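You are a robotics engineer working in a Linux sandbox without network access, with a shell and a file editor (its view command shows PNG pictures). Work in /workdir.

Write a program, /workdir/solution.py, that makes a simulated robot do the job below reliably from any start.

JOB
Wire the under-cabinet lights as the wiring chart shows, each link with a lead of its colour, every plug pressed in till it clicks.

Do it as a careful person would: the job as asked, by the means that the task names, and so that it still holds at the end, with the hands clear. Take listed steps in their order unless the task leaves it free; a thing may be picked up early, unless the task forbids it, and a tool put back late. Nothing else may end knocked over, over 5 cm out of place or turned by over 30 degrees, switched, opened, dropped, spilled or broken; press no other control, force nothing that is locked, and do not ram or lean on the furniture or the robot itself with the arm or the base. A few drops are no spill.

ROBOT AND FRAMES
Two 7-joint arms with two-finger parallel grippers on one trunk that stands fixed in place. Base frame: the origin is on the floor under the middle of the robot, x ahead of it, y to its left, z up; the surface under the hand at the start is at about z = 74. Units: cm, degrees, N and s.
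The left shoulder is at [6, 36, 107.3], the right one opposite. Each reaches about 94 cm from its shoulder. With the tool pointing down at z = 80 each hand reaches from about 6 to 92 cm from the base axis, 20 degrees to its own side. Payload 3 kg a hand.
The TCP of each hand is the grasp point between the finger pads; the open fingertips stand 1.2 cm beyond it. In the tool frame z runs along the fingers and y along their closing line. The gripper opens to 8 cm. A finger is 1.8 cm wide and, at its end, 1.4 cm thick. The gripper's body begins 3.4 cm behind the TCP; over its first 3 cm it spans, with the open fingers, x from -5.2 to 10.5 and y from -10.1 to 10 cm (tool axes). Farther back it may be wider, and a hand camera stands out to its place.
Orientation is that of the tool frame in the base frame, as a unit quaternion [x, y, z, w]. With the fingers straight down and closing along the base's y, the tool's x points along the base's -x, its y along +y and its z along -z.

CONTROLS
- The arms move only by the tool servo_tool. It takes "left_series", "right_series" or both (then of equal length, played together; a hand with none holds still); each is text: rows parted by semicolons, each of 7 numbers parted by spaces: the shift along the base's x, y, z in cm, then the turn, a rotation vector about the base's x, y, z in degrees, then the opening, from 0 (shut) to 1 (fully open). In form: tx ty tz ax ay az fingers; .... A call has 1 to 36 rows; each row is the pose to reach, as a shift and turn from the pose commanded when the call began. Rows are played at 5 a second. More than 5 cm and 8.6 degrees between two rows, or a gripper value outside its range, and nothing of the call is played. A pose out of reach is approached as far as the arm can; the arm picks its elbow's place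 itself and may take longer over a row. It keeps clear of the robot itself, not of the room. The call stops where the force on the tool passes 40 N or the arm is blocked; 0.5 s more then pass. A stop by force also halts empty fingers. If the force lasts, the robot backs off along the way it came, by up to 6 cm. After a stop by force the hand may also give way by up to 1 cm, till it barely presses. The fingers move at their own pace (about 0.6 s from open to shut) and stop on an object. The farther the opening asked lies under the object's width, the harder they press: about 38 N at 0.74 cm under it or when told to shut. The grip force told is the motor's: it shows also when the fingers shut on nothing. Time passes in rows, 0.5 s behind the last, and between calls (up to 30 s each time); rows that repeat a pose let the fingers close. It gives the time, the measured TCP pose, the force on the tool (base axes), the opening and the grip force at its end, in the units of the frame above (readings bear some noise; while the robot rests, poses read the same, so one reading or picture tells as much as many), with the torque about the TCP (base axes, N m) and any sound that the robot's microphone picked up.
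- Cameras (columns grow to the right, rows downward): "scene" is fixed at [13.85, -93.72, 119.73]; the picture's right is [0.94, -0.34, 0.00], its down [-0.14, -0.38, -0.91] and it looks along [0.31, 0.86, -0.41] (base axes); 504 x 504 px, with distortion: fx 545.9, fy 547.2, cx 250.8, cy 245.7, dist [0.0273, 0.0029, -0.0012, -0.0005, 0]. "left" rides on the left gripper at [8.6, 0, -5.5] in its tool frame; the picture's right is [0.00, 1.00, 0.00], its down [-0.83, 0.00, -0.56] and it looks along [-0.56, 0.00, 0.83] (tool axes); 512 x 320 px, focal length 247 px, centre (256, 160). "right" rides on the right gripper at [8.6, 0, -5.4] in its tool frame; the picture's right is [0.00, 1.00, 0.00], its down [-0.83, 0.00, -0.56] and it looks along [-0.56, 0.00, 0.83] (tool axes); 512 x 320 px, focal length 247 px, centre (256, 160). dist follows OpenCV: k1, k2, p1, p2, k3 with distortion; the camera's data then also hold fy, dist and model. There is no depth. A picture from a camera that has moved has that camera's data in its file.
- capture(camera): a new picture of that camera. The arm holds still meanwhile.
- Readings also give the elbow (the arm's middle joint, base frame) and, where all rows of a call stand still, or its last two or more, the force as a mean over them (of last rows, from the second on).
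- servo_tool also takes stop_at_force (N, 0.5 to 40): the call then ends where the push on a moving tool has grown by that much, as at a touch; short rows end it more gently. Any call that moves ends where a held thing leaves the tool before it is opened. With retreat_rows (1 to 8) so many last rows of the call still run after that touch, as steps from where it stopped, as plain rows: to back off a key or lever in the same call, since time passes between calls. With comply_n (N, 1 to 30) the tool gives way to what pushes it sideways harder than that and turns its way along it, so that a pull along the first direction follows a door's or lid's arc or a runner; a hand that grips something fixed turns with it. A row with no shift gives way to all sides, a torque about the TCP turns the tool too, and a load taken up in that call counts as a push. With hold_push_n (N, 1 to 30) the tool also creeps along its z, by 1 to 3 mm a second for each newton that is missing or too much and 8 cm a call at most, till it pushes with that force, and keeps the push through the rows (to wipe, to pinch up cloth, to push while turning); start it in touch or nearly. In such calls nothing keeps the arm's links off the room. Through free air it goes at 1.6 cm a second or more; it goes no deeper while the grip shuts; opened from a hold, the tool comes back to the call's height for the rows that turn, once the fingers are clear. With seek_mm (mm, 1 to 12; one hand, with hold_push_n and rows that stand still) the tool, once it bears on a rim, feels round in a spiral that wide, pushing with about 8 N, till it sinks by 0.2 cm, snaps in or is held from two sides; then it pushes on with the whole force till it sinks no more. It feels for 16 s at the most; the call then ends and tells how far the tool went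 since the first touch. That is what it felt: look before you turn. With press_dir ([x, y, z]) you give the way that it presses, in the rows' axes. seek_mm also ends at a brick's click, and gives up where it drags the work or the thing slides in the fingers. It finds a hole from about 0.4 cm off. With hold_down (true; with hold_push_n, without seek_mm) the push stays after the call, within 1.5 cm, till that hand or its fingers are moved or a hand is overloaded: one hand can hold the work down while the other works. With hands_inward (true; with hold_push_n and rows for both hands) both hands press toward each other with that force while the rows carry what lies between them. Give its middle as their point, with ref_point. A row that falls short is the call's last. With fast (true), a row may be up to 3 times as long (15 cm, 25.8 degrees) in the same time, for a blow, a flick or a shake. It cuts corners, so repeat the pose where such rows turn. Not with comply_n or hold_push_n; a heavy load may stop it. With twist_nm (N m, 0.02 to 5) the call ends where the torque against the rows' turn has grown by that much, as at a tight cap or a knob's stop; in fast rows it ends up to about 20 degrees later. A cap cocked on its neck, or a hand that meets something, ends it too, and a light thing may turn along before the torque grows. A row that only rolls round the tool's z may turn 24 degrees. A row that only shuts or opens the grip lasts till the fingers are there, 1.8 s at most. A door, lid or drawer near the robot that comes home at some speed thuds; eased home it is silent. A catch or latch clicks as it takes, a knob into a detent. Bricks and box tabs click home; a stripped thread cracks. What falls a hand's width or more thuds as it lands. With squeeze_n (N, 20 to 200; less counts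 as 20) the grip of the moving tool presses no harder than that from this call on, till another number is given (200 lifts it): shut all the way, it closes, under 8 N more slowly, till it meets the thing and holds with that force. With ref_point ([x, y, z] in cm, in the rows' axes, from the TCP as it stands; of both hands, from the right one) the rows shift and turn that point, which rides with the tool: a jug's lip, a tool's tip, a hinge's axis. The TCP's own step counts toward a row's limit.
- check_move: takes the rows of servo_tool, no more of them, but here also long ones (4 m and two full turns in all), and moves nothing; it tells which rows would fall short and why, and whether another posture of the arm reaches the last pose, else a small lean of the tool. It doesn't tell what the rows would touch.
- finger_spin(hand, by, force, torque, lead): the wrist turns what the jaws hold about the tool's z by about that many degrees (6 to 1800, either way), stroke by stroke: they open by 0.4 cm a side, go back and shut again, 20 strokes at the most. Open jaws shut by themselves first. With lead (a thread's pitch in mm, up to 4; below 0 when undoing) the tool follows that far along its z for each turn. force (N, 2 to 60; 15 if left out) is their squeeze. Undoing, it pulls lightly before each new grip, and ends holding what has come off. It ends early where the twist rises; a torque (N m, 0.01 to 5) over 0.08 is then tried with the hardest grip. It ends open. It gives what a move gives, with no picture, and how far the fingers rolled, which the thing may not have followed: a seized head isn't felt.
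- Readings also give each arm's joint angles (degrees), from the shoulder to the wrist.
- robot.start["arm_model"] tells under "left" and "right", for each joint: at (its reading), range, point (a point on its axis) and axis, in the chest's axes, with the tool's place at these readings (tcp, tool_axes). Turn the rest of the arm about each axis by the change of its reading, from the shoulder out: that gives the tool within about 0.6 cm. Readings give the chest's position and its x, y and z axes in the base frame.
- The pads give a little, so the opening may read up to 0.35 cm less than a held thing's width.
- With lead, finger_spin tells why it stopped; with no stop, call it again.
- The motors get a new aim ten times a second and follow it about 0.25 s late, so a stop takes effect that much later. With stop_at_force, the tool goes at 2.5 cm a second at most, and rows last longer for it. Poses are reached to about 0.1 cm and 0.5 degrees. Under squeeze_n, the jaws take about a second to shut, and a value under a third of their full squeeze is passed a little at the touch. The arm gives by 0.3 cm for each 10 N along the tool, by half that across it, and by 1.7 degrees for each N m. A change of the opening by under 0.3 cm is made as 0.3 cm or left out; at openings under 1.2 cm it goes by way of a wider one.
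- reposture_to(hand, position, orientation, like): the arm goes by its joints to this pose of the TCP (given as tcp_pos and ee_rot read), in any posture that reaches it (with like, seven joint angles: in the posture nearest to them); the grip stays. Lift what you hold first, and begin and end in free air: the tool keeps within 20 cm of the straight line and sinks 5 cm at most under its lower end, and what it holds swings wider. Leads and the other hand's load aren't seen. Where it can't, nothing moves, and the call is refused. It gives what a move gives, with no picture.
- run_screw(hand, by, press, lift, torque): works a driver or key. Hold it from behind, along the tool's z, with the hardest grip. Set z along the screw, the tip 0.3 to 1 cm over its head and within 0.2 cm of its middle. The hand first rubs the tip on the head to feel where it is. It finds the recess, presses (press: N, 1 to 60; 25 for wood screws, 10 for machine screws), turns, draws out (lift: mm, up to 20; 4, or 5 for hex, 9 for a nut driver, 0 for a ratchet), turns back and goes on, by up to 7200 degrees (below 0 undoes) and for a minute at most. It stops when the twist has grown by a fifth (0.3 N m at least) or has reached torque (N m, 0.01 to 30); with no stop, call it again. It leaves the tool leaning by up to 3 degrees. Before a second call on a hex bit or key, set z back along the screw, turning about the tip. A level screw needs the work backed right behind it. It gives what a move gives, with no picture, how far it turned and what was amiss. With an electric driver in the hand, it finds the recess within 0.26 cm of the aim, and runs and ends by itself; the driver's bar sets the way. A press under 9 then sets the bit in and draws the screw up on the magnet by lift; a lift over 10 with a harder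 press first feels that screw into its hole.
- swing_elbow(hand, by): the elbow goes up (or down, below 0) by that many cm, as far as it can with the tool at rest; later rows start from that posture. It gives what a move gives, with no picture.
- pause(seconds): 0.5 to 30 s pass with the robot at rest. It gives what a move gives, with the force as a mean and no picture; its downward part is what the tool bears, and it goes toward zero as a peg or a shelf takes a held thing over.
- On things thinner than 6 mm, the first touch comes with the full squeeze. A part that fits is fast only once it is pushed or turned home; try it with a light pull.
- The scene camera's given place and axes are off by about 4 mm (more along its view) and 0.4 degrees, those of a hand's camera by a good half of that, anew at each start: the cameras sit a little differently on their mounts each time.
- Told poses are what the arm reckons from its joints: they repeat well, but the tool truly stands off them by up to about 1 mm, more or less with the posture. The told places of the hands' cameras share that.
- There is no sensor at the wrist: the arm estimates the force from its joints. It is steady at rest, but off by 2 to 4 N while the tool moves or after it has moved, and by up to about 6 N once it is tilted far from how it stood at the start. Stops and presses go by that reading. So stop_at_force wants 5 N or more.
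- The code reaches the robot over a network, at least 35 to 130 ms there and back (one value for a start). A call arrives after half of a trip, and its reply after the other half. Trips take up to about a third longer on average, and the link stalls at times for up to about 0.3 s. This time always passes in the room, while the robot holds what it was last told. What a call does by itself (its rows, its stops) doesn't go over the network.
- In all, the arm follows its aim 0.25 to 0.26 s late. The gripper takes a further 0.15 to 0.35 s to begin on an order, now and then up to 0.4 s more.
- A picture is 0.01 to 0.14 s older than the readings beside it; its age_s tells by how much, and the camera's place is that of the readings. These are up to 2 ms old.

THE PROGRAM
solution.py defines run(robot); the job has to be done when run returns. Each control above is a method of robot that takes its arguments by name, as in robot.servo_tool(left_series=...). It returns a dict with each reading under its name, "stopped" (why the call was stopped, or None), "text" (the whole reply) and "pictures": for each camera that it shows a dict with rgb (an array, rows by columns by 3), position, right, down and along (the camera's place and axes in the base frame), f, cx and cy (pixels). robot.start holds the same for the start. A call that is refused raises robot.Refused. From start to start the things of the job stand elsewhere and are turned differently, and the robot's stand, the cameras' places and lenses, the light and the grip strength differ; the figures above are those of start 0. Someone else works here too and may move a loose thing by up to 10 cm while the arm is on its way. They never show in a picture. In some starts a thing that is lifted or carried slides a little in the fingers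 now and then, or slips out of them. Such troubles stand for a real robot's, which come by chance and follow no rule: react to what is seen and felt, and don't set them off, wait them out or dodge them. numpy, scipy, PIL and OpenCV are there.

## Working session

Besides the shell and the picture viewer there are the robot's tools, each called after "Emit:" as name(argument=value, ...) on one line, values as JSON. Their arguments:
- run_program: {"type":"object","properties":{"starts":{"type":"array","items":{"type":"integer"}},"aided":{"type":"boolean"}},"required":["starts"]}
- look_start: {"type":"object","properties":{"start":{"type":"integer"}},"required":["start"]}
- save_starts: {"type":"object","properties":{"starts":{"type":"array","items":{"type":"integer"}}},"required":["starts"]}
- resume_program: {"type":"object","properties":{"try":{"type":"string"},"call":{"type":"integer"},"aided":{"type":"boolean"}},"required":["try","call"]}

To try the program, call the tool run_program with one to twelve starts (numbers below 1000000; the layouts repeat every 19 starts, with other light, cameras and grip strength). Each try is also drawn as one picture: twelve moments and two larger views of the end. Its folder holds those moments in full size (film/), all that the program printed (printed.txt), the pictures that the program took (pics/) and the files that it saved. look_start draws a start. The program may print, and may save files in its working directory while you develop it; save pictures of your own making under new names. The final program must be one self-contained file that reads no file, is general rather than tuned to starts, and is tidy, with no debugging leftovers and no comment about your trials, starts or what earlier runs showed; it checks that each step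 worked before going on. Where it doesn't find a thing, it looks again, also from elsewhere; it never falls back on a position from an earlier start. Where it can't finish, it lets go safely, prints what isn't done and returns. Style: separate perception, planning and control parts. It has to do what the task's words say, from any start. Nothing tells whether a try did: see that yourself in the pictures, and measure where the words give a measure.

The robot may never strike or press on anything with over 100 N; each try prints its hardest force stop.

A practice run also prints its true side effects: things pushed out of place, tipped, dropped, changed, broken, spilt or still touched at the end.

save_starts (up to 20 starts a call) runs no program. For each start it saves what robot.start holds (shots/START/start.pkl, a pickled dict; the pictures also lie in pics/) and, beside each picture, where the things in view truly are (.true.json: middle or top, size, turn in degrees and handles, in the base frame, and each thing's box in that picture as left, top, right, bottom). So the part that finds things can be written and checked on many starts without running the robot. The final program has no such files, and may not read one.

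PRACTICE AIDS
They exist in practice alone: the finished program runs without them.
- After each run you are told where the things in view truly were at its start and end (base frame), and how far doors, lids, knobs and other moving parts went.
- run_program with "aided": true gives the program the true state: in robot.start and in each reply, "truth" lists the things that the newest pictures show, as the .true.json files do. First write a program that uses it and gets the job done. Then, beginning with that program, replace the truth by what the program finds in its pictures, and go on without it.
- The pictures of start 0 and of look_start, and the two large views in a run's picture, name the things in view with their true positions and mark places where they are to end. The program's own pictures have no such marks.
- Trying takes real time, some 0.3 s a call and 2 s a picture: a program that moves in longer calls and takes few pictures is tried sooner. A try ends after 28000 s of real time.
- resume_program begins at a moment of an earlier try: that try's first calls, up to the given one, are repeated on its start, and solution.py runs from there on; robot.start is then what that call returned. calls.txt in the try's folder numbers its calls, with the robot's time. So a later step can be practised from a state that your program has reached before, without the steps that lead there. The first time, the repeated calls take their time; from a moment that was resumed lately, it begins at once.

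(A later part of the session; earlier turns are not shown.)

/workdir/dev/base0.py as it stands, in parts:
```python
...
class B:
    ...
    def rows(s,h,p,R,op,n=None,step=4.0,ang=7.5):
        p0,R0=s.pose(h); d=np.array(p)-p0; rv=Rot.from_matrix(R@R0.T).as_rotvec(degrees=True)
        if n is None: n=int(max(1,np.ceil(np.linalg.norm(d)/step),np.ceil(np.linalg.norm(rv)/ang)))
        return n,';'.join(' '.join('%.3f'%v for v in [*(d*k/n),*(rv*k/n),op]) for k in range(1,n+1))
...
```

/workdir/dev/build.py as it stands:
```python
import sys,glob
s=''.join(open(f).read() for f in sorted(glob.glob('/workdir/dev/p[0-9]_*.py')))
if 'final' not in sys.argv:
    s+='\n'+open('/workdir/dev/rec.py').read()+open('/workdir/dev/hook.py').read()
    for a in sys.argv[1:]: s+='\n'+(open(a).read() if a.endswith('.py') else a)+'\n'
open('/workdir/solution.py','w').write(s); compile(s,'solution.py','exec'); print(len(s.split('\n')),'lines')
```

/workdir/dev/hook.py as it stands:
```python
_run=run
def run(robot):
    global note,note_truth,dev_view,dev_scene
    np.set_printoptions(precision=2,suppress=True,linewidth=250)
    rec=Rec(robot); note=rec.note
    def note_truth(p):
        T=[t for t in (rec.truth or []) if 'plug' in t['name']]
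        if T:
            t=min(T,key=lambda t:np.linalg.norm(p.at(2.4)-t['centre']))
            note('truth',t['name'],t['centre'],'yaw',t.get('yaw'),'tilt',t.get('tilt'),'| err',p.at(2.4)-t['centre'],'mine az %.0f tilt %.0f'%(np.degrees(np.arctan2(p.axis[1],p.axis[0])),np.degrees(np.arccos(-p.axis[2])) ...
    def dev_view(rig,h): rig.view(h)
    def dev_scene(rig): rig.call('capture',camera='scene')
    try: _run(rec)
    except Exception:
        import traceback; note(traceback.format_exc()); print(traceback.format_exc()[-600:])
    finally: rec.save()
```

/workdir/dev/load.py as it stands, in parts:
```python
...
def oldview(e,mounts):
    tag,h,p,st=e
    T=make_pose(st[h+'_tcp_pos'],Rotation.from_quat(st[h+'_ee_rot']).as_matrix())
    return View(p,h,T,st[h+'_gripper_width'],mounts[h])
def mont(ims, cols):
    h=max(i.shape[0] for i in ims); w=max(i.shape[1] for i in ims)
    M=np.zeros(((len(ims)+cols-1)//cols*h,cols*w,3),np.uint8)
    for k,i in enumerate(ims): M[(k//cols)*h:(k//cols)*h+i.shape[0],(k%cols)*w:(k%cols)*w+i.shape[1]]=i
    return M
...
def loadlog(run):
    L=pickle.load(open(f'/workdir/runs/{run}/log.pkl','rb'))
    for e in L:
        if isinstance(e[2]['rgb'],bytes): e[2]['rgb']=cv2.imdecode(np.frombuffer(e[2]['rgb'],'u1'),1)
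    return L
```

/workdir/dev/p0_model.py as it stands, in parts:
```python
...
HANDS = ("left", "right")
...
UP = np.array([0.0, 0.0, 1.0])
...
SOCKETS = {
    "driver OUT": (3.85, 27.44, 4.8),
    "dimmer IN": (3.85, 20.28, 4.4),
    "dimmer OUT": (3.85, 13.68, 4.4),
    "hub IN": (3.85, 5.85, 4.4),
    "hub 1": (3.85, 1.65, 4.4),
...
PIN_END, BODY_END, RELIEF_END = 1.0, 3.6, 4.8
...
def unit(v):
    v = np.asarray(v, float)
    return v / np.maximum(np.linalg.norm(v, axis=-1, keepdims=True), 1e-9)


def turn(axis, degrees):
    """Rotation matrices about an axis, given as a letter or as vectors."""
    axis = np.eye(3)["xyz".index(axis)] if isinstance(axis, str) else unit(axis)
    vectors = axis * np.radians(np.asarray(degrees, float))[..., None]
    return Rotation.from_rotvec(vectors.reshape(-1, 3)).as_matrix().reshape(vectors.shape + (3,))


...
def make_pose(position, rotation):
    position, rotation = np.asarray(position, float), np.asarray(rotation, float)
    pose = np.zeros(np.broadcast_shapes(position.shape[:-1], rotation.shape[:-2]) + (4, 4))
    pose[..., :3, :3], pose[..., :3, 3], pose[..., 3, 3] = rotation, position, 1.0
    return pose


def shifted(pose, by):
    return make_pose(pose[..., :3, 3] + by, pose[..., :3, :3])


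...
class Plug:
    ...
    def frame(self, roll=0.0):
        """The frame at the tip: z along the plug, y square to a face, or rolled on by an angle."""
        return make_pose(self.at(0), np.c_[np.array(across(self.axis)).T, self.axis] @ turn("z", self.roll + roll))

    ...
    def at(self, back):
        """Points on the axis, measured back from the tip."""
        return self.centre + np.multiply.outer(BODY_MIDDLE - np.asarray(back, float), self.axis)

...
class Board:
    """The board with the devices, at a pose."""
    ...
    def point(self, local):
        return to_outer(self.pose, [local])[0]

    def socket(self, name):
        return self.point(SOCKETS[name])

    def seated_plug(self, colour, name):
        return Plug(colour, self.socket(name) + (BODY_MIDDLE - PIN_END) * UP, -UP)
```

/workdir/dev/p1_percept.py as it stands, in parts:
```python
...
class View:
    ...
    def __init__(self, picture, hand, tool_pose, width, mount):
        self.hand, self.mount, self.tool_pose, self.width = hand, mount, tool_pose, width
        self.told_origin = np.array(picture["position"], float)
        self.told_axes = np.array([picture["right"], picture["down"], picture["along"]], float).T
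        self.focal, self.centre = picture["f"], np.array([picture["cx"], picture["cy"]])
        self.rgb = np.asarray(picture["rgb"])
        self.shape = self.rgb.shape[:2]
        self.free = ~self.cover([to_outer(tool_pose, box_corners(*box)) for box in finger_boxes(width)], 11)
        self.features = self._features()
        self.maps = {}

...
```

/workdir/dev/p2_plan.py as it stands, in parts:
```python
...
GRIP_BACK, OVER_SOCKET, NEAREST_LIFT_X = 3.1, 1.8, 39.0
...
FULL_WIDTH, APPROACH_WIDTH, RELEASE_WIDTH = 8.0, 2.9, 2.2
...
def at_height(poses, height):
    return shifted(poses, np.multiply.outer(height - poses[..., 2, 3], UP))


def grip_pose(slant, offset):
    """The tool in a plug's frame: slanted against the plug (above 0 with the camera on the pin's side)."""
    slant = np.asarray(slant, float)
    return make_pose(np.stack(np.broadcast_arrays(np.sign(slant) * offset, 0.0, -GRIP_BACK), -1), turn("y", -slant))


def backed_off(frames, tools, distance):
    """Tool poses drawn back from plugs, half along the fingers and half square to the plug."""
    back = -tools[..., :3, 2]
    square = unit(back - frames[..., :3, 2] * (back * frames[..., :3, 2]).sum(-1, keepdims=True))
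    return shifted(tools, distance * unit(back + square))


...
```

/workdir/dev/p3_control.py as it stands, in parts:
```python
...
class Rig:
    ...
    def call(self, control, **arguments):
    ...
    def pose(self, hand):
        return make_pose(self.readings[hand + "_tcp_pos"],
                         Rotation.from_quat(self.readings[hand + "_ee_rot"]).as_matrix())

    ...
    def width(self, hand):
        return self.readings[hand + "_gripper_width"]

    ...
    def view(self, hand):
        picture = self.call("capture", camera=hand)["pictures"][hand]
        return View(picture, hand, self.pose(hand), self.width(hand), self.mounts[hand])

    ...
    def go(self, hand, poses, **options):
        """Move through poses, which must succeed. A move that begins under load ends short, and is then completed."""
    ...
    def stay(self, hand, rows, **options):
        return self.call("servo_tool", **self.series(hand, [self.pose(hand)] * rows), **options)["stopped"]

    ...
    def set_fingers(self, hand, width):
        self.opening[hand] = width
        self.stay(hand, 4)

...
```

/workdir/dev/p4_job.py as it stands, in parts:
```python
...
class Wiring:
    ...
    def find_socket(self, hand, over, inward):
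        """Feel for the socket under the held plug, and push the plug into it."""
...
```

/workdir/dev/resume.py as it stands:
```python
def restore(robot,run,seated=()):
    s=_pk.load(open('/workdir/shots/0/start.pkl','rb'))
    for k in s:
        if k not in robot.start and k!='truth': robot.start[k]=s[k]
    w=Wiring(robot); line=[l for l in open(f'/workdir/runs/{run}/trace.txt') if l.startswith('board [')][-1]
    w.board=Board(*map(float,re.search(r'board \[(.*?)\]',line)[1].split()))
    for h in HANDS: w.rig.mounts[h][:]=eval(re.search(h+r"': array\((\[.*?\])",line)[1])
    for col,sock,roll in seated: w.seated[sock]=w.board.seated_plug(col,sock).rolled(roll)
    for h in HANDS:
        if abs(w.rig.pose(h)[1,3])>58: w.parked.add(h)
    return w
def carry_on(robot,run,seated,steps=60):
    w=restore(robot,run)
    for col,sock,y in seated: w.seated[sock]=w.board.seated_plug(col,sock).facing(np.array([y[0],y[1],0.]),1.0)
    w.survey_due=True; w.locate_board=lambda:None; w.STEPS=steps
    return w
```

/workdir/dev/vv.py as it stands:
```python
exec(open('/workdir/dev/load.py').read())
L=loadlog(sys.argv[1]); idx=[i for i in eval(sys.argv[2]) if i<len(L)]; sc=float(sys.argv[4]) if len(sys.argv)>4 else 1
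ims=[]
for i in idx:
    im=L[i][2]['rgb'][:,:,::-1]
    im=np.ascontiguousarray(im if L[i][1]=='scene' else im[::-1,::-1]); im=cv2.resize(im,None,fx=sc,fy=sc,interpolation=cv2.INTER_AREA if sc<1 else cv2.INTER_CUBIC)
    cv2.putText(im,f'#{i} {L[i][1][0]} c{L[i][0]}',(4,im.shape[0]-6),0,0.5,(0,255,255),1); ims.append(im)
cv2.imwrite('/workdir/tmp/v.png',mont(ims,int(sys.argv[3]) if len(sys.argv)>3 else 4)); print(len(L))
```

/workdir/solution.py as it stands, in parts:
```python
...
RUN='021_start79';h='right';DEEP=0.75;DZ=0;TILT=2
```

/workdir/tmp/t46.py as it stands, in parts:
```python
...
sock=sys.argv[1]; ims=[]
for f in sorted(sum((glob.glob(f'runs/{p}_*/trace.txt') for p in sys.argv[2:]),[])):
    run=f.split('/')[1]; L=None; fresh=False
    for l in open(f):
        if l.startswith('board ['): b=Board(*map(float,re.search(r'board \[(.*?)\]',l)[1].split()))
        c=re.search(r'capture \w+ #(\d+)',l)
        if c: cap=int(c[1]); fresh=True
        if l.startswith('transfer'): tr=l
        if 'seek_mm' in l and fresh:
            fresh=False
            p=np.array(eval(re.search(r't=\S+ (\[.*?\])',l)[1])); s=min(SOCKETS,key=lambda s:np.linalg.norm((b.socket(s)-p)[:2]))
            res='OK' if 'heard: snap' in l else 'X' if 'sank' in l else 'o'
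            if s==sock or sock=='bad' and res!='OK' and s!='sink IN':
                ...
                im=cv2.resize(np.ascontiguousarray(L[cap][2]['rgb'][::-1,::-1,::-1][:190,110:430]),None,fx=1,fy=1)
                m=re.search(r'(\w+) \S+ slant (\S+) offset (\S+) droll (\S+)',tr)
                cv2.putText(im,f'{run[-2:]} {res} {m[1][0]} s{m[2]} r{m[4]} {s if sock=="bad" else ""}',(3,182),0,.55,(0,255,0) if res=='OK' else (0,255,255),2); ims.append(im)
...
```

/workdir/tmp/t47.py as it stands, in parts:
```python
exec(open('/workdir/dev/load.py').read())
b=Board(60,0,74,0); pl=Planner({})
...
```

```bash
cd /workdir && for s in 80 84 91; do grep -B12 -m1 -E "^regrip.*-2\.(2 |19|25)" runs/021_start$s/trace.txt | grep -E "capture|rows'\} " | head -2 | cut -c1-120; done
cat > tmp/e25.py <<'E'
def _run(robot):
    w=restore(robot,RUN); rig=w.rig; h=[h for h in HANDS if rig.width(h)<2][0]; rig.opening[h]=0.0
    over=rig.pose(h); up=at_height(over,90.); rig.view(h)
    for side in ([0,6,0],[0,0,0],[0,3.5,0],[-3,4,1.5],[0,0,0]):
        rig.go(h,[shifted(up,[-5,-4,0]),shifted(up,side),shifted(over,side)],step=2.5); rig.view(h)
        rig.go(h,[over],step=2.5); rig.view(h)
E
python dev/build.py dev/resume.py tmp/e25.py "RUN='021_start79'"
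```

```text
  111 servo_tool {'right_series': '4 rows'} t=256/443 [76.27, 3.07, 80.23] w 2.23 F [-1.0, -0.8, 1.0] q [30, 58, 0, 75, 
  112 servo_tool {'right_series': '2 rows'} t=257/446 [76.1, 3.19, 80.57] w 2.23 F [-0.8, -1.7, -0.9] q [29, 58, 2, 75, 
  120 servo_tool {'right_series': '4 rows'} t=261/419 [61.02, 13.24, 79.97] w 2.24 F [0.7, -0.1, -0.8] q [58, 51, -15, 9
  121 servo_tool {'right_series': '3 rows'} t=262/422 [61.14, 13.22, 80.81] w 2.24 F [0.0, -2.7, -3.5] q [55, 49, -13, 9
  180 servo_tool {'right_series': '4 rows'} t=392/640 [70.83, 13.33, 80.25] w 2.23 F [0.7, 0.7, 0.0] q [45, 62, -8, 68, 
  181 servo_tool {'right_series': '2 rows'} t=394/643 [71.2, 13.08, 80.66] w 2.23 F [-0.8, 1.5, -0.9] q [42, 62, -5, 68,
1699 lines
```

Emit:
resume_program(try="021_start79", call=112)

```text
start 79: the program ran to its end; ended at 259 s after 21 calls; force stops 0; side effects: ul white2 lead a is still touched; ul white2 lead is still touched; picture: runs/025_start79/film.png
truly, at the start (base frame, cm): black link lead middle [39.9, 33.9, 74.3]; black barrel plug middle [48.7, 33.9, 74.6], turned -105.0 degrees; black barrel plug middle [47.5, 29.5, 74.6], turned -105.0 degrees; red link lead middle [45.5, 22.7, 74.3]; red barrel plug middle [54.2, 22.7, 74.6], turned -105.0 degrees; red barrel plug middle [53.0, 18.3, 74.6], turned -105.0 degrees; white link lead middle [50.8, 8.2, 74.3]; white barrel plug middle [59.1, 10.9, 74.6], turned -87.0 degrees; white barrel plug middle [59.3, 6.4, 74.6], turned -87.0 degrees; white link lead middle [51.1, -12.1, 74.3]; white barrel plug middle [58.0, -6.8, 74.6], turned -67.0 degrees; white barrel plug middle [59.7, -10.9, 74.6], turned -67.0 degrees; white link lead middle [43.6, -24.8, 74.3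]; white barrel plug middle [52.2, -23.1, 74.6], turned -93.0 degrees; white barrel plug middle [51.9, -27.6, 74.6], turned -93.0 degrees; blue link lead middle [50.3, -21.3, 74.3]
truly, at the end (base frame, cm): black link lead middle [39.9, 33.9, 74.3]; black barrel plug middle [48.7, 33.9, 74.6], turned -105.0 degrees; black barrel plug middle [47.5, 29.5, 74.6], turned -105.0 degrees; red link lead middle [45.5, 22.7, 74.3]; red barrel plug middle [54.2, 22.7, 74.6], turned -105.0 degrees; red barrel plug middle [53.0, 18.3, 74.6], turned -105.0 degrees; white link lead middle [75.6, 6.0, 83.1]; white barrel plug middle [77.3, 8.0, 81.9], turned 84.0 degrees; white barrel plug middle [68.9, 2.6, 79.9], turned 30.0 degrees; white link lead middle [74.2, -0.7, 84.3]; white barrel plug middle [76.9, -6.0, 79.2], turned 88.0 degrees; white barrel plug middle [68.8, -1.7, 79.9], turned 29.0 degrees; white link lead middle [43.6, -24.8, 74.3]; white barrel plug middle [52.2, -23.1, 74.6], turned -93.0 degrees; white barrel plug middle [51.9, -27.6, 74.6], turned -93.0 degrees; blue link lead middle [50.3, -21.3, 74.3]
```

```bash
cd /workdir && python dev/vv.py 025_start79 "range(11)" 4 0.8
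```

```text
11
```

View /workdir/tmp/v.png

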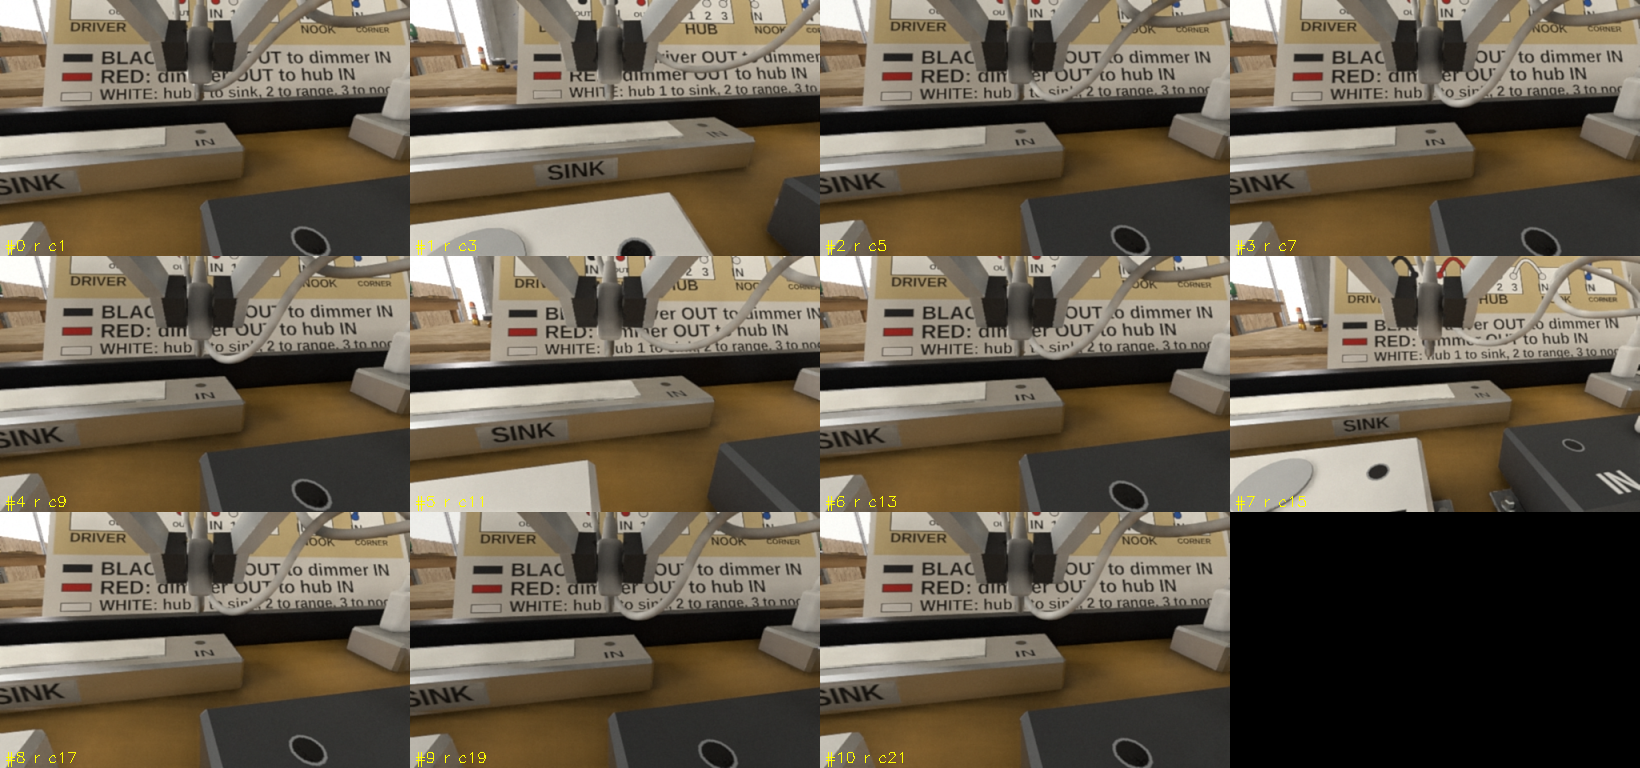

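```bash
cd /workdir && cat > tmp/t48.py <<'E'
exec(open('/workdir/dev/load.py').read())
sock=sys.argv[1]; rows=[]
for f in sorted(sum((glob.glob(f'runs/{p}_*/trace.txt') for p in sys.argv[2:]),[])):
    run=f.split('/')[1]; L=None; fresh=False; n=0
    for l in open(f):
        if l.startswith('board ['): b=Board(*map(float,re.search(r'board \[(.*?)\]',l)[1].split()))
        c=re.search(r'capture \w+ #(\d+)',l)
        if c: cap=int(c[1]); fresh=True
        if l.startswith('====='): cur=eval(l[6:l.find(')')+1])
        if l.startswith('transfer'): tr=l
        if l.startswith('free'): F=eval(l[5:])
        if l.startswith('hover'): hov=cap
        if 'seek_mm' in l and fresh:
            fresh=False
            p=np.array(eval(re.search(r't=\S+ (\[.*?\])',l)[1])); s=min(SOCKETS,key=lambda s:np.linalg.norm((b.socket(s)-p)[:2]))
            res='OK' if 'heard: snap' in l else 'X' if 'sank' in l else 'o'
            if s==sock:
                L=L or loadlog(run); h=L[cap][1]
                R0,R1=(Rotation.from_quat(L[k][3][h+'_ee_rot']).as_matrix() for k in (hov,cap))
                P0=np.array(L[hov][3][h+'_tcp_pos'])+9*R0[:,2]
                fp=min([x for x in F if x[3]>.65],key=lambda x:np.linalg.norm(b.point(x[0])-P0)+5*x[1][2]); c=b.point(fp[0]); ax=unit(fp[1])
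                d=b.socket(cur[1])+4*UP-c; d=unit(d-ax*(d@ax)); e=R1@R0.T@d
                az=np.degrees(np.arctan2(e[1],e[0])); want=b.socket(cur[1])-b.socket(s); want=np.degrees(np.arctan2(want[1],want[0]))
                im=np.ascontiguousarray(L[cap][2]['rgb'][::-1,::-1,::-1][:190,110:430]); m=re.search(r'(\w+) \S+ slant (\S+) offset (\S+) droll (\S+)',tr)
                dd=(az-want+180)%360-180
                cv2.putText(im,f'{run[-2:]} {res} d{dd:.0f} at{fp[0][0]:.0f},{fp[0][1]-SOCKETS[cur[1]][1]:.0f} gz{R0[1,2]:.1f} b{-np.degrees(np.arctan2(R1[1,2],R1[0,2])):.0f}',(3,182),0,.5,(0,255,0) if res=='OK' else (0,255,255),2); rows.append((dd,im))
rows.sort(key=lambda r:r[0]); cv2.imwrite('tmp/v.png',mont([r[1] for r in rows],5))
E
python tmp/t48.py "sink IN" 015 021
```

```text
(no output)
```

View /workdir/tmp/v.png

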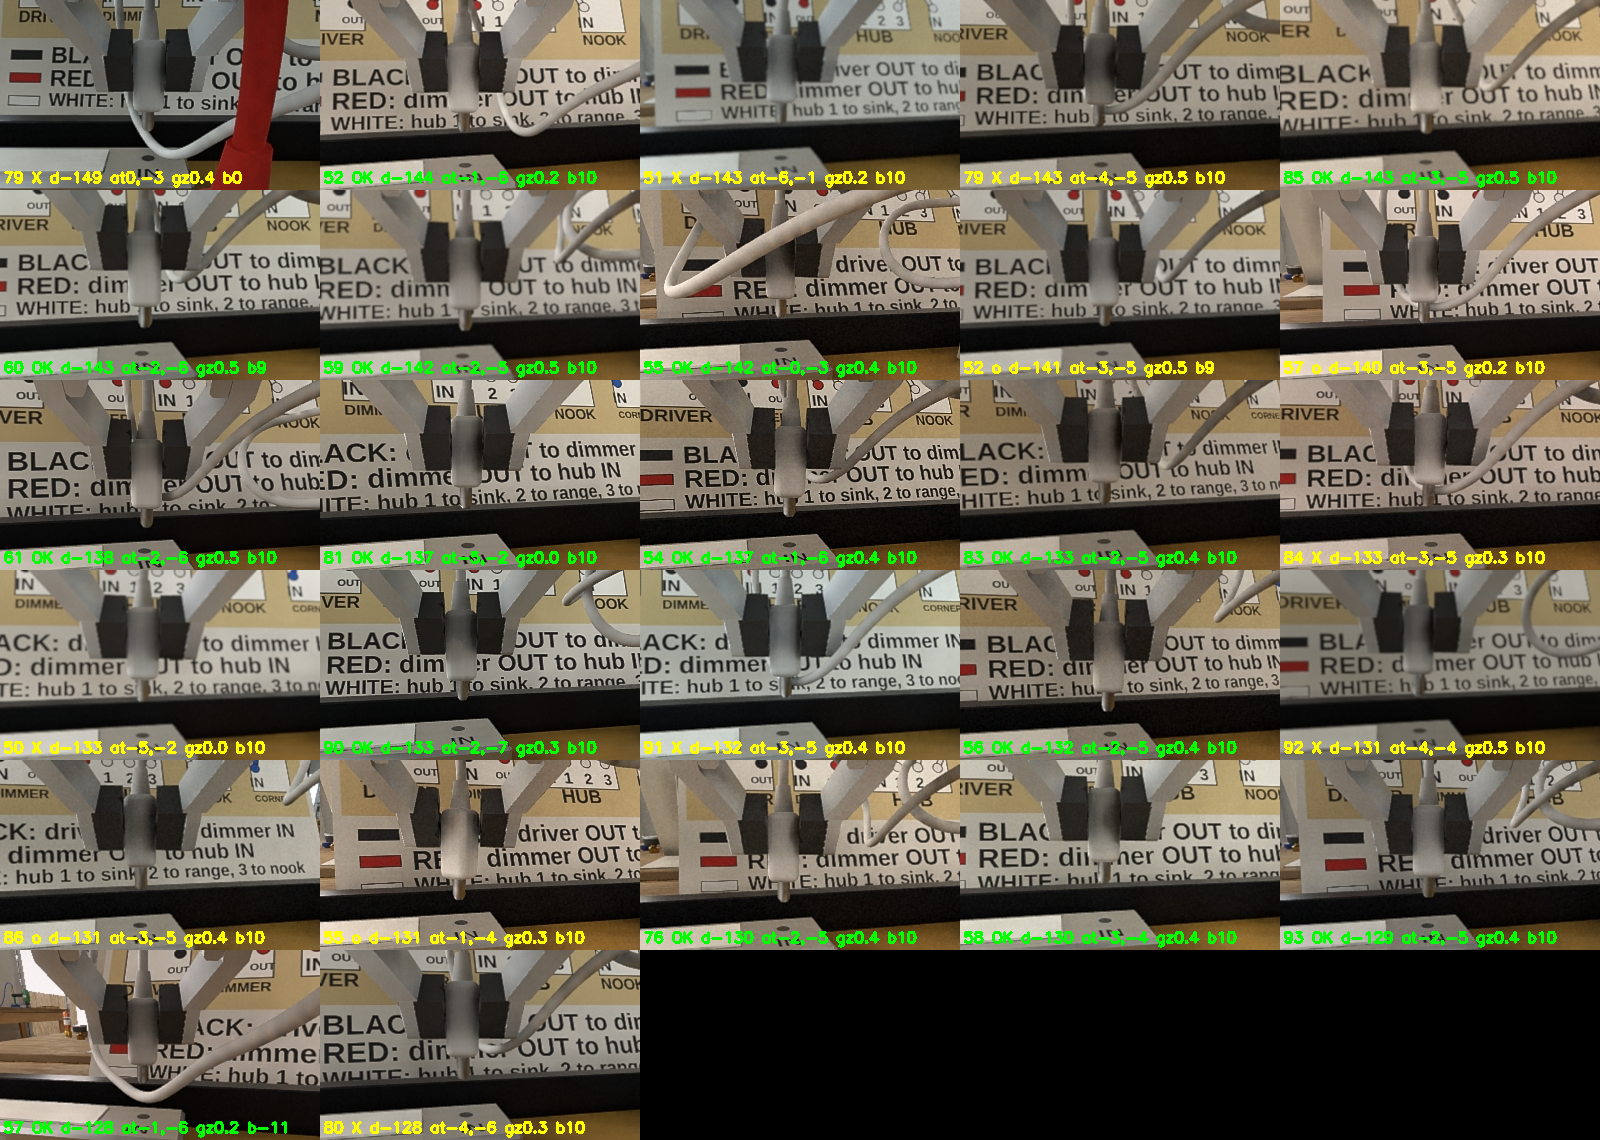

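```bash
cd /workdir && cat > tmp/e26.py <<'E'
def _run(robot):
    w=restore(robot,RUN); rig=w.rig; h=[h for h in HANDS if rig.width(h)<2][0]; rig.opening[h]=0.0
    over=rig.pose(h); grip=grip_pose(34,.93); inward=unit(over[:3,2]*[1,1,0])
    w.find_socket(h,over,inward); rig.view(h)
    rig.go(h,[shifted(rig.pose(h),LIFT*UP)],step=.2); rig.view(h)
    anew=shifted(over,0.15*inward-(OVER_SOCKET+.25)*UP); frame=anew@np.linalg.inv(grip)
    rig.set_fingers(h,RELEASE_WIDTH); rig.view(h)
    rig.go(h,[backed_off(frame,anew,d) for d in (2.,6.,9.)],step=1.5); rig.view(h)
    rig.go(h,[backed_off(frame,anew,d) for d in (6.,2.,0.)],step=1.5); rig.view(h)
    rig.set_fingers(h,0.); 
    s=rig.stay(h,6,hold_push_n=28,press_dir=[0,0,-1]); print(s,rig.sounds,rig.pose(h)[:3,3]-over[:3,3],rig.readings[h+'_contact_force']); rig.view(h)
    print([(t['centre'],t['tilt']) for t in rig.readings.get('truth',[]) if 'plug' in t['name'] and np.linalg.norm(t['centre']-rig.pose(h)[:3,3])<2.5])
E
python dev/build.py dev/resume.py tmp/e26.py "RUN='021_start79';LIFT=0.15"
```

```text
1705 lines
```

Emit:
resume_program(try="021_start79", call=112, aided=true)

```text
start 79: the program ran to its end; ended at 259 s after 13 calls; force stops 0; side effects: ul white2 lead a is still touched; ul white2 lead is still touched; ul white3 lead is still touched; picture: runs/026_start79/film.png
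truly, at the start (base frame, cm): black link lead middle [39.9, 33.9, 74.3]; black barrel plug middle [48.7, 33.9, 74.6], turned -105.0 degrees; black barrel plug middle [47.5, 29.5, 74.6], turned -105.0 degrees; red link lead middle [45.5, 22.7, 74.3]; red barrel plug middle [54.2, 22.7, 74.6], turned -105.0 degrees; red barrel plug middle [53.0, 18.3, 74.6], turned -105.0 degrees; white link lead middle [50.8, 8.2, 74.3]; white barrel plug middle [59.1, 10.9, 74.6], turned -87.0 degrees; white barrel plug middle [59.3, 6.4, 74.6], turned -87.0 degrees; white link lead middle [51.1, -12.1, 74.3]; white barrel plug middle [58.0, -6.8, 74.6], turned -67.0 degrees; white barrel plug middle [59.7, -10.9, 74.6], turned -67.0 degrees; white link lead middle [43.6, -24.8, 74.3]; white barrel plug middle [52.2, -23.1, 74.6], turned -93.0 degrees; white barrel plug middle [51.9, -27.6, 74.6], turned -93.0 degrees; blue link lead middle [50.3, -21.3, 74.3]
truly, at the end (base frame, cm): black link lead middle [39.9, 33.9, 74.3]; black barrel plug middle [48.7, 33.9, 74.6], turned -105.0 degrees; black barrel plug middle [47.5, 29.5, 74.6], turned -105.0 degrees; red link lead middle [45.5, 22.7, 74.3]; red barrel plug middle [54.2, 22.7, 74.6], turned -105.0 degrees; red barrel plug middle [53.0, 18.3, 74.6], turned -105.0 degrees; white link lead middle [75.7, 6.6, 81.3]; white barrel plug middle [77.0, 8.0, 79.5], turned 80.0 degrees; white barrel plug middle [69.0, 2.6, 79.8], turned 30.0 degrees; white link lead middle [74.3, -0.6, 83.1]; white barrel plug middle [76.9, -6.0, 79.2], turned 88.0 degrees; white barrel plug middle [68.9, -1.6, 79.9], turned 29.0 degrees; white link lead middle [43.6, -24.8, 74.3]; white barrel plug middle [52.2, -23.1, 74.6], turned -93.0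 degrees; white barrel plug middle [51.9, -27.6, 74.6], turned -93.0 degrees; blue link lead middle [50.3, -21.3, 74.3]
None [] [ 0.16  0.04 -2.41] [-6.5, -9.5, 26.5]
[([77.0, 8.0, 79.5], 4)]
```

```bash
cd /workdir && python dev/vv.py 026_start79 "range(11)" 3 1; cut -c1-150 runs/026_start79/trace.txt | grep -v "^  [0-9]* capture" | head -30
```

```text
6
  1 servo_tool {'right_series': '3 rows', 'hold_push_n': 25, 'seek_mm': 6, 'press_dir': [0, 0, -1]} t=248/40 [75.9, 8.29, 80.34] w 1.22 F [0.6, -1.3, 
    near [77.2, 8.1, 79.8] yaw 81.0 tilt 8 in tool [-0.73  0.04  1.22]
seek 0.0 [-0.03  0.13 -2.35] turned 3.7 w 1.22 True False
    near [77.2, 8.1, 79.8] yaw 81.0 tilt 8 in tool [-0.73  0.04  1.22]
  3 servo_tool {'right_series': '1 rows'} t=249/45 [75.91, 8.29, 80.35] w 1.22 F [-1.7, -0.6, -1.4] q [67, 79, -51, 65, 32, 31, 42] 
    near [77.2, 8.1, 79.8] yaw 81.0 tilt 8 in tool [-0.73  0.04  1.21]
    near [77.2, 8.1, 79.8] yaw 81.0 tilt 8 in tool [-0.73  0.04  1.21]
  5 servo_tool {'right_series': '4 rows'} t=251/51 [75.91, 8.3, 80.46] w 2.21 F [1.2, -0.3, -0.6] q [67, 79, -51, 65, 32, 31, 42] 
    near [77.1, 8.0, 79.8] yaw 81.0 tilt 5 in tool [-0.59 -0.08  1.26]
    near [77.1, 8.0, 79.8] yaw 81.0 tilt 5 in tool [-0.59 -0.08  1.26]
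  7 servo_tool {'right_series': '7 rows'} t=253/57 [68.24, 9.49, 84.92] w 2.21 F [-0.6, 0.2, -0.9] q [80, 66, -52, 87, 33, 27, 41] 
  9 servo_tool {'right_series': '8 rows'} t=255/62 [76.16, 8.1, 80.57] w 2.21 F [-0.4, -0.6, -0.7] q [64, 77, -48, 65, 31, 32, 42] 
    near [77.1, 8.0, 79.8] yaw 81.0 tilt 5 in tool [-0.36  0.07  1.16]
    near [77.1, 8.0, 79.8] yaw 81.0 tilt 5 in tool [-0.36  0.07  1.16]
  11 servo_tool {'right_series': '4 rows'} t=257/71 [76.15, 8.09, 80.61] w 1.22 F [0.6, -1.4, -0.5] q [64, 77, -48, 65, 31, 32, 42] 
    near [77.1, 7.9, 79.8] yaw 80.0 tilt 4 in tool [-0.36 -0.02  1.21]
  12 servo_tool {'right_series': '6 rows', 'hold_push_n': 28, 'press_dir': [0, 0, -1]} t=259/80 [76.09, 8.2, 80.28] w 1.22 F [-6.5, -9.5, 26.5] q [64,
    near [77.0, 8.0, 79.5] yaw 80.0 tilt 4 in tool [-0.33 -0.03  1.17]
    near [77.0, 8.0, 79.5] yaw 80.0 tilt 4 in tool [-0.33 -0.03  1.17]
```

View /workdir/tmp/v.png

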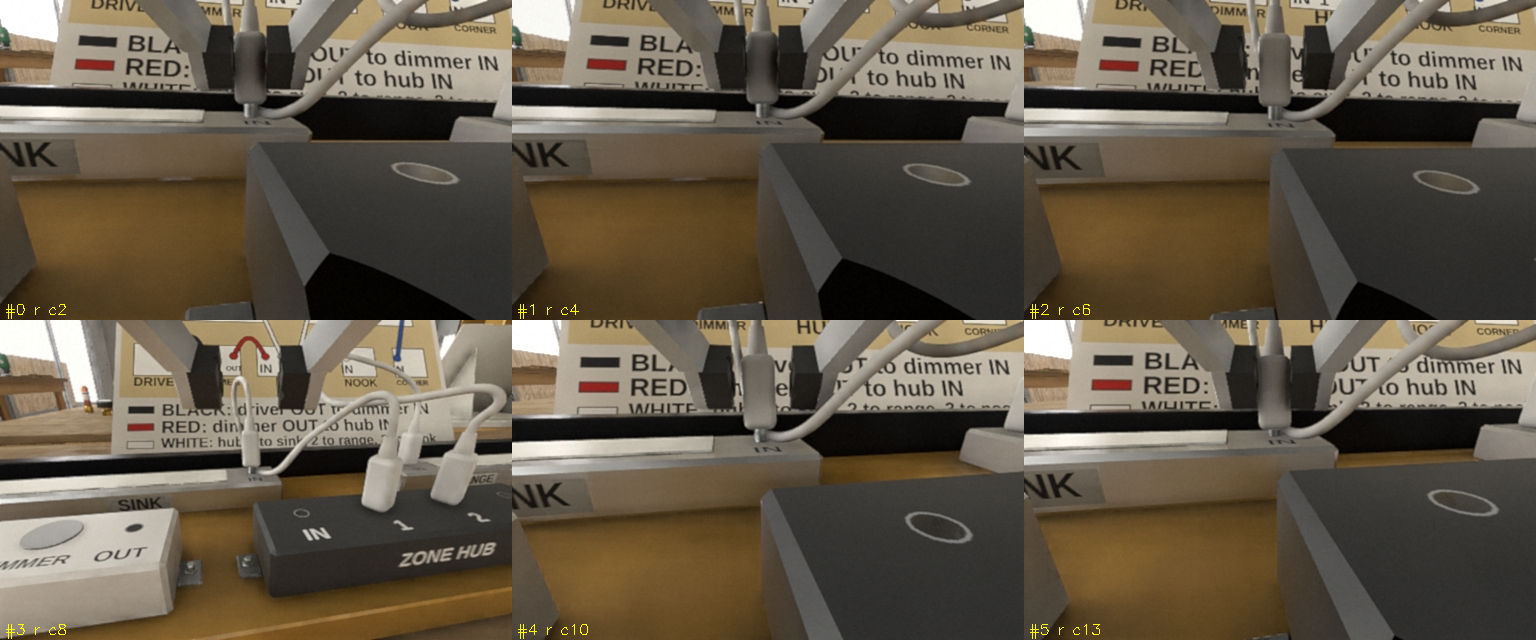

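```bash
cd /workdir && cat > tmp/e27.py <<'E'
def _run(robot):
    w=restore(robot,RUN); rig=w.rig; h=[h for h in HANDS if rig.width(h)<2][0]; rig.opening[h]=0.0
    grip=grip_pose(34,.93); start=rig.pose(h); b=w.board
    s=b.seated_plug('white','sink IN'); fr=s.frame()@make_pose(np.zeros(3),turn('z',np.arange(0,360,10.))); H=fr@grip
    home=H[np.argmax(H[:,:2,2]@[np.cos(np.radians(10)),-np.sin(np.radians(10))])]; over=shifted(home,(OVER_SOCKET+PIN_END)*UP)
    hub=b.socket('hub 1'); at=lambda x,y,z: make_pose([hub[0]+x,hub[1]+y,z],over[:3,:3])
    back=False
    for route in ROUTES:
        way=[at_height(start,90.)]+[at(*p) for p in route]+[over]
        rig.go(h,way[:-1],step=2.5); rig.view(h); rig.go(h,way[-1:],step=2.5); rig.view(h); rig.call('capture',camera='scene')
        if route is not ROUTES[-1]: rig.go(h,way[-2::-1]+[start],step=2.5)
E
python dev/build.py dev/resume.py tmp/e27.py "RUN='021_start79';ROUTES=[[(-3,-6,91),(7,-5,91),(7,5.3,90)],[(-5,8,88),(3,14,86),(7,12,84)],[(-3,-6,91),(8,-5,89),(8,0,86)]]"
```

```text
1704 lines
```

Emit:
resume_program(try="021_start79", call=111)

```text
start 79: the program ran to its end; ended at 264 s after 17 calls; force stops 0; side effects: ul white2 lead a is still touched; picture: runs/027_start79/film.png
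truly, at the start (base frame, cm): black link lead middle [39.9, 33.9, 74.3]; black barrel plug middle [48.7, 33.9, 74.6], turned -105.0 degrees; black barrel plug middle [47.5, 29.5, 74.6], turned -105.0 degrees; red link lead middle [45.5, 22.7, 74.3]; red barrel plug middle [54.2, 22.7, 74.6], turned -105.0 degrees; red barrel plug middle [53.0, 18.3, 74.6], turned -105.0 degrees; white link lead middle [50.8, 8.2, 74.3]; white barrel plug middle [59.1, 10.9, 74.6], turned -87.0 degrees; white barrel plug middle [59.3, 6.4, 74.6], turned -87.0 degrees; white link lead middle [51.1, -12.1, 74.3]; white barrel plug middle [58.0, -6.8, 74.6], turned -67.0 degrees; white barrel plug middle [59.7, -10.9, 74.6], turned -67.0 degrees; white link lead middle [43.6, -24.8, 74.3]; white barrel plug middle [52.2, -23.1, 74.6], turned -93.0 degrees; white barrel plug middle [51.9, -27.6, 74.6], turned -93.0 degrees; blue link lead middle [50.3, -21.3, 74.3]
truly, at the end (base frame, cm): black link lead middle [39.9, 33.9, 74.3]; black barrel plug middle [48.7, 33.9, 74.6], turned -105.0 degrees; black barrel plug middle [47.5, 29.5, 74.6], turned -105.0 degrees; red link lead middle [45.5, 22.7, 74.3]; red barrel plug middle [54.2, 22.7, 74.6], turned -105.0 degrees; red barrel plug middle [53.0, 18.3, 74.6], turned -105.0 degrees; white link lead middle [74.7, 8.5, 83.5]; white barrel plug middle [77.3, 8.0, 82.0], turned 84.0 degrees; white barrel plug middle [69.0, 2.6, 79.9], turned 30.0 degrees; white link lead middle [74.2, -0.7, 84.3]; white barrel plug middle [76.9, -6.0, 79.2], turned 88.0 degrees; white barrel plug middle [68.8, -1.7, 79.9], turned 29.0 degrees; white link lead middle [43.6, -24.8, 74.3]; white barrel plug middle [52.2, -23.1, 74.6], turned -93.0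 degrees; white barrel plug middle [51.9, -27.6, 74.6], turned -93.0 degrees; blue link lead middle [50.3, -21.3, 74.3]
```

```bash
cd /workdir && cat > dev/vs.py <<'E'
exec(open('/workdir/dev/load.py').read())
ims=[]
for run in sys.argv[1:]:
  for e in loadlog(run):
    im=e[2]['rgb'][:,:,::-1]
    if e[1]=='scene':
        p=e[2]; h=min(HANDS,key=lambda h:e[3][h+'_gripper_width']); d=np.array(e[3][h+'_tcp_pos'])+[-3,0,3]-p['position']; u=p['cx']+p['f']*(d@p['right'])/(d@p['along']); v=p['cy']+p['f']*(d@p['down'])/(d@p['along'])
        im=cv2.resize(cv2.getRectSubPix(np.ascontiguousarray(im),(160,100),(float(u),float(v))),(512,320),interpolation=cv2.INTER_CUBIC)
    else: im=np.ascontiguousarray(im[::-1,::-1])
    cv2.putText(im,run[-2:]+' c'+e[0],(4,312),0,0.5,(0,255,255),1); ims.append(im)
cv2.imwrite('/workdir/tmp/v.png',mont(ims,3))
E
python dev/vs.py 027_start79
```

```text
(no output)
```

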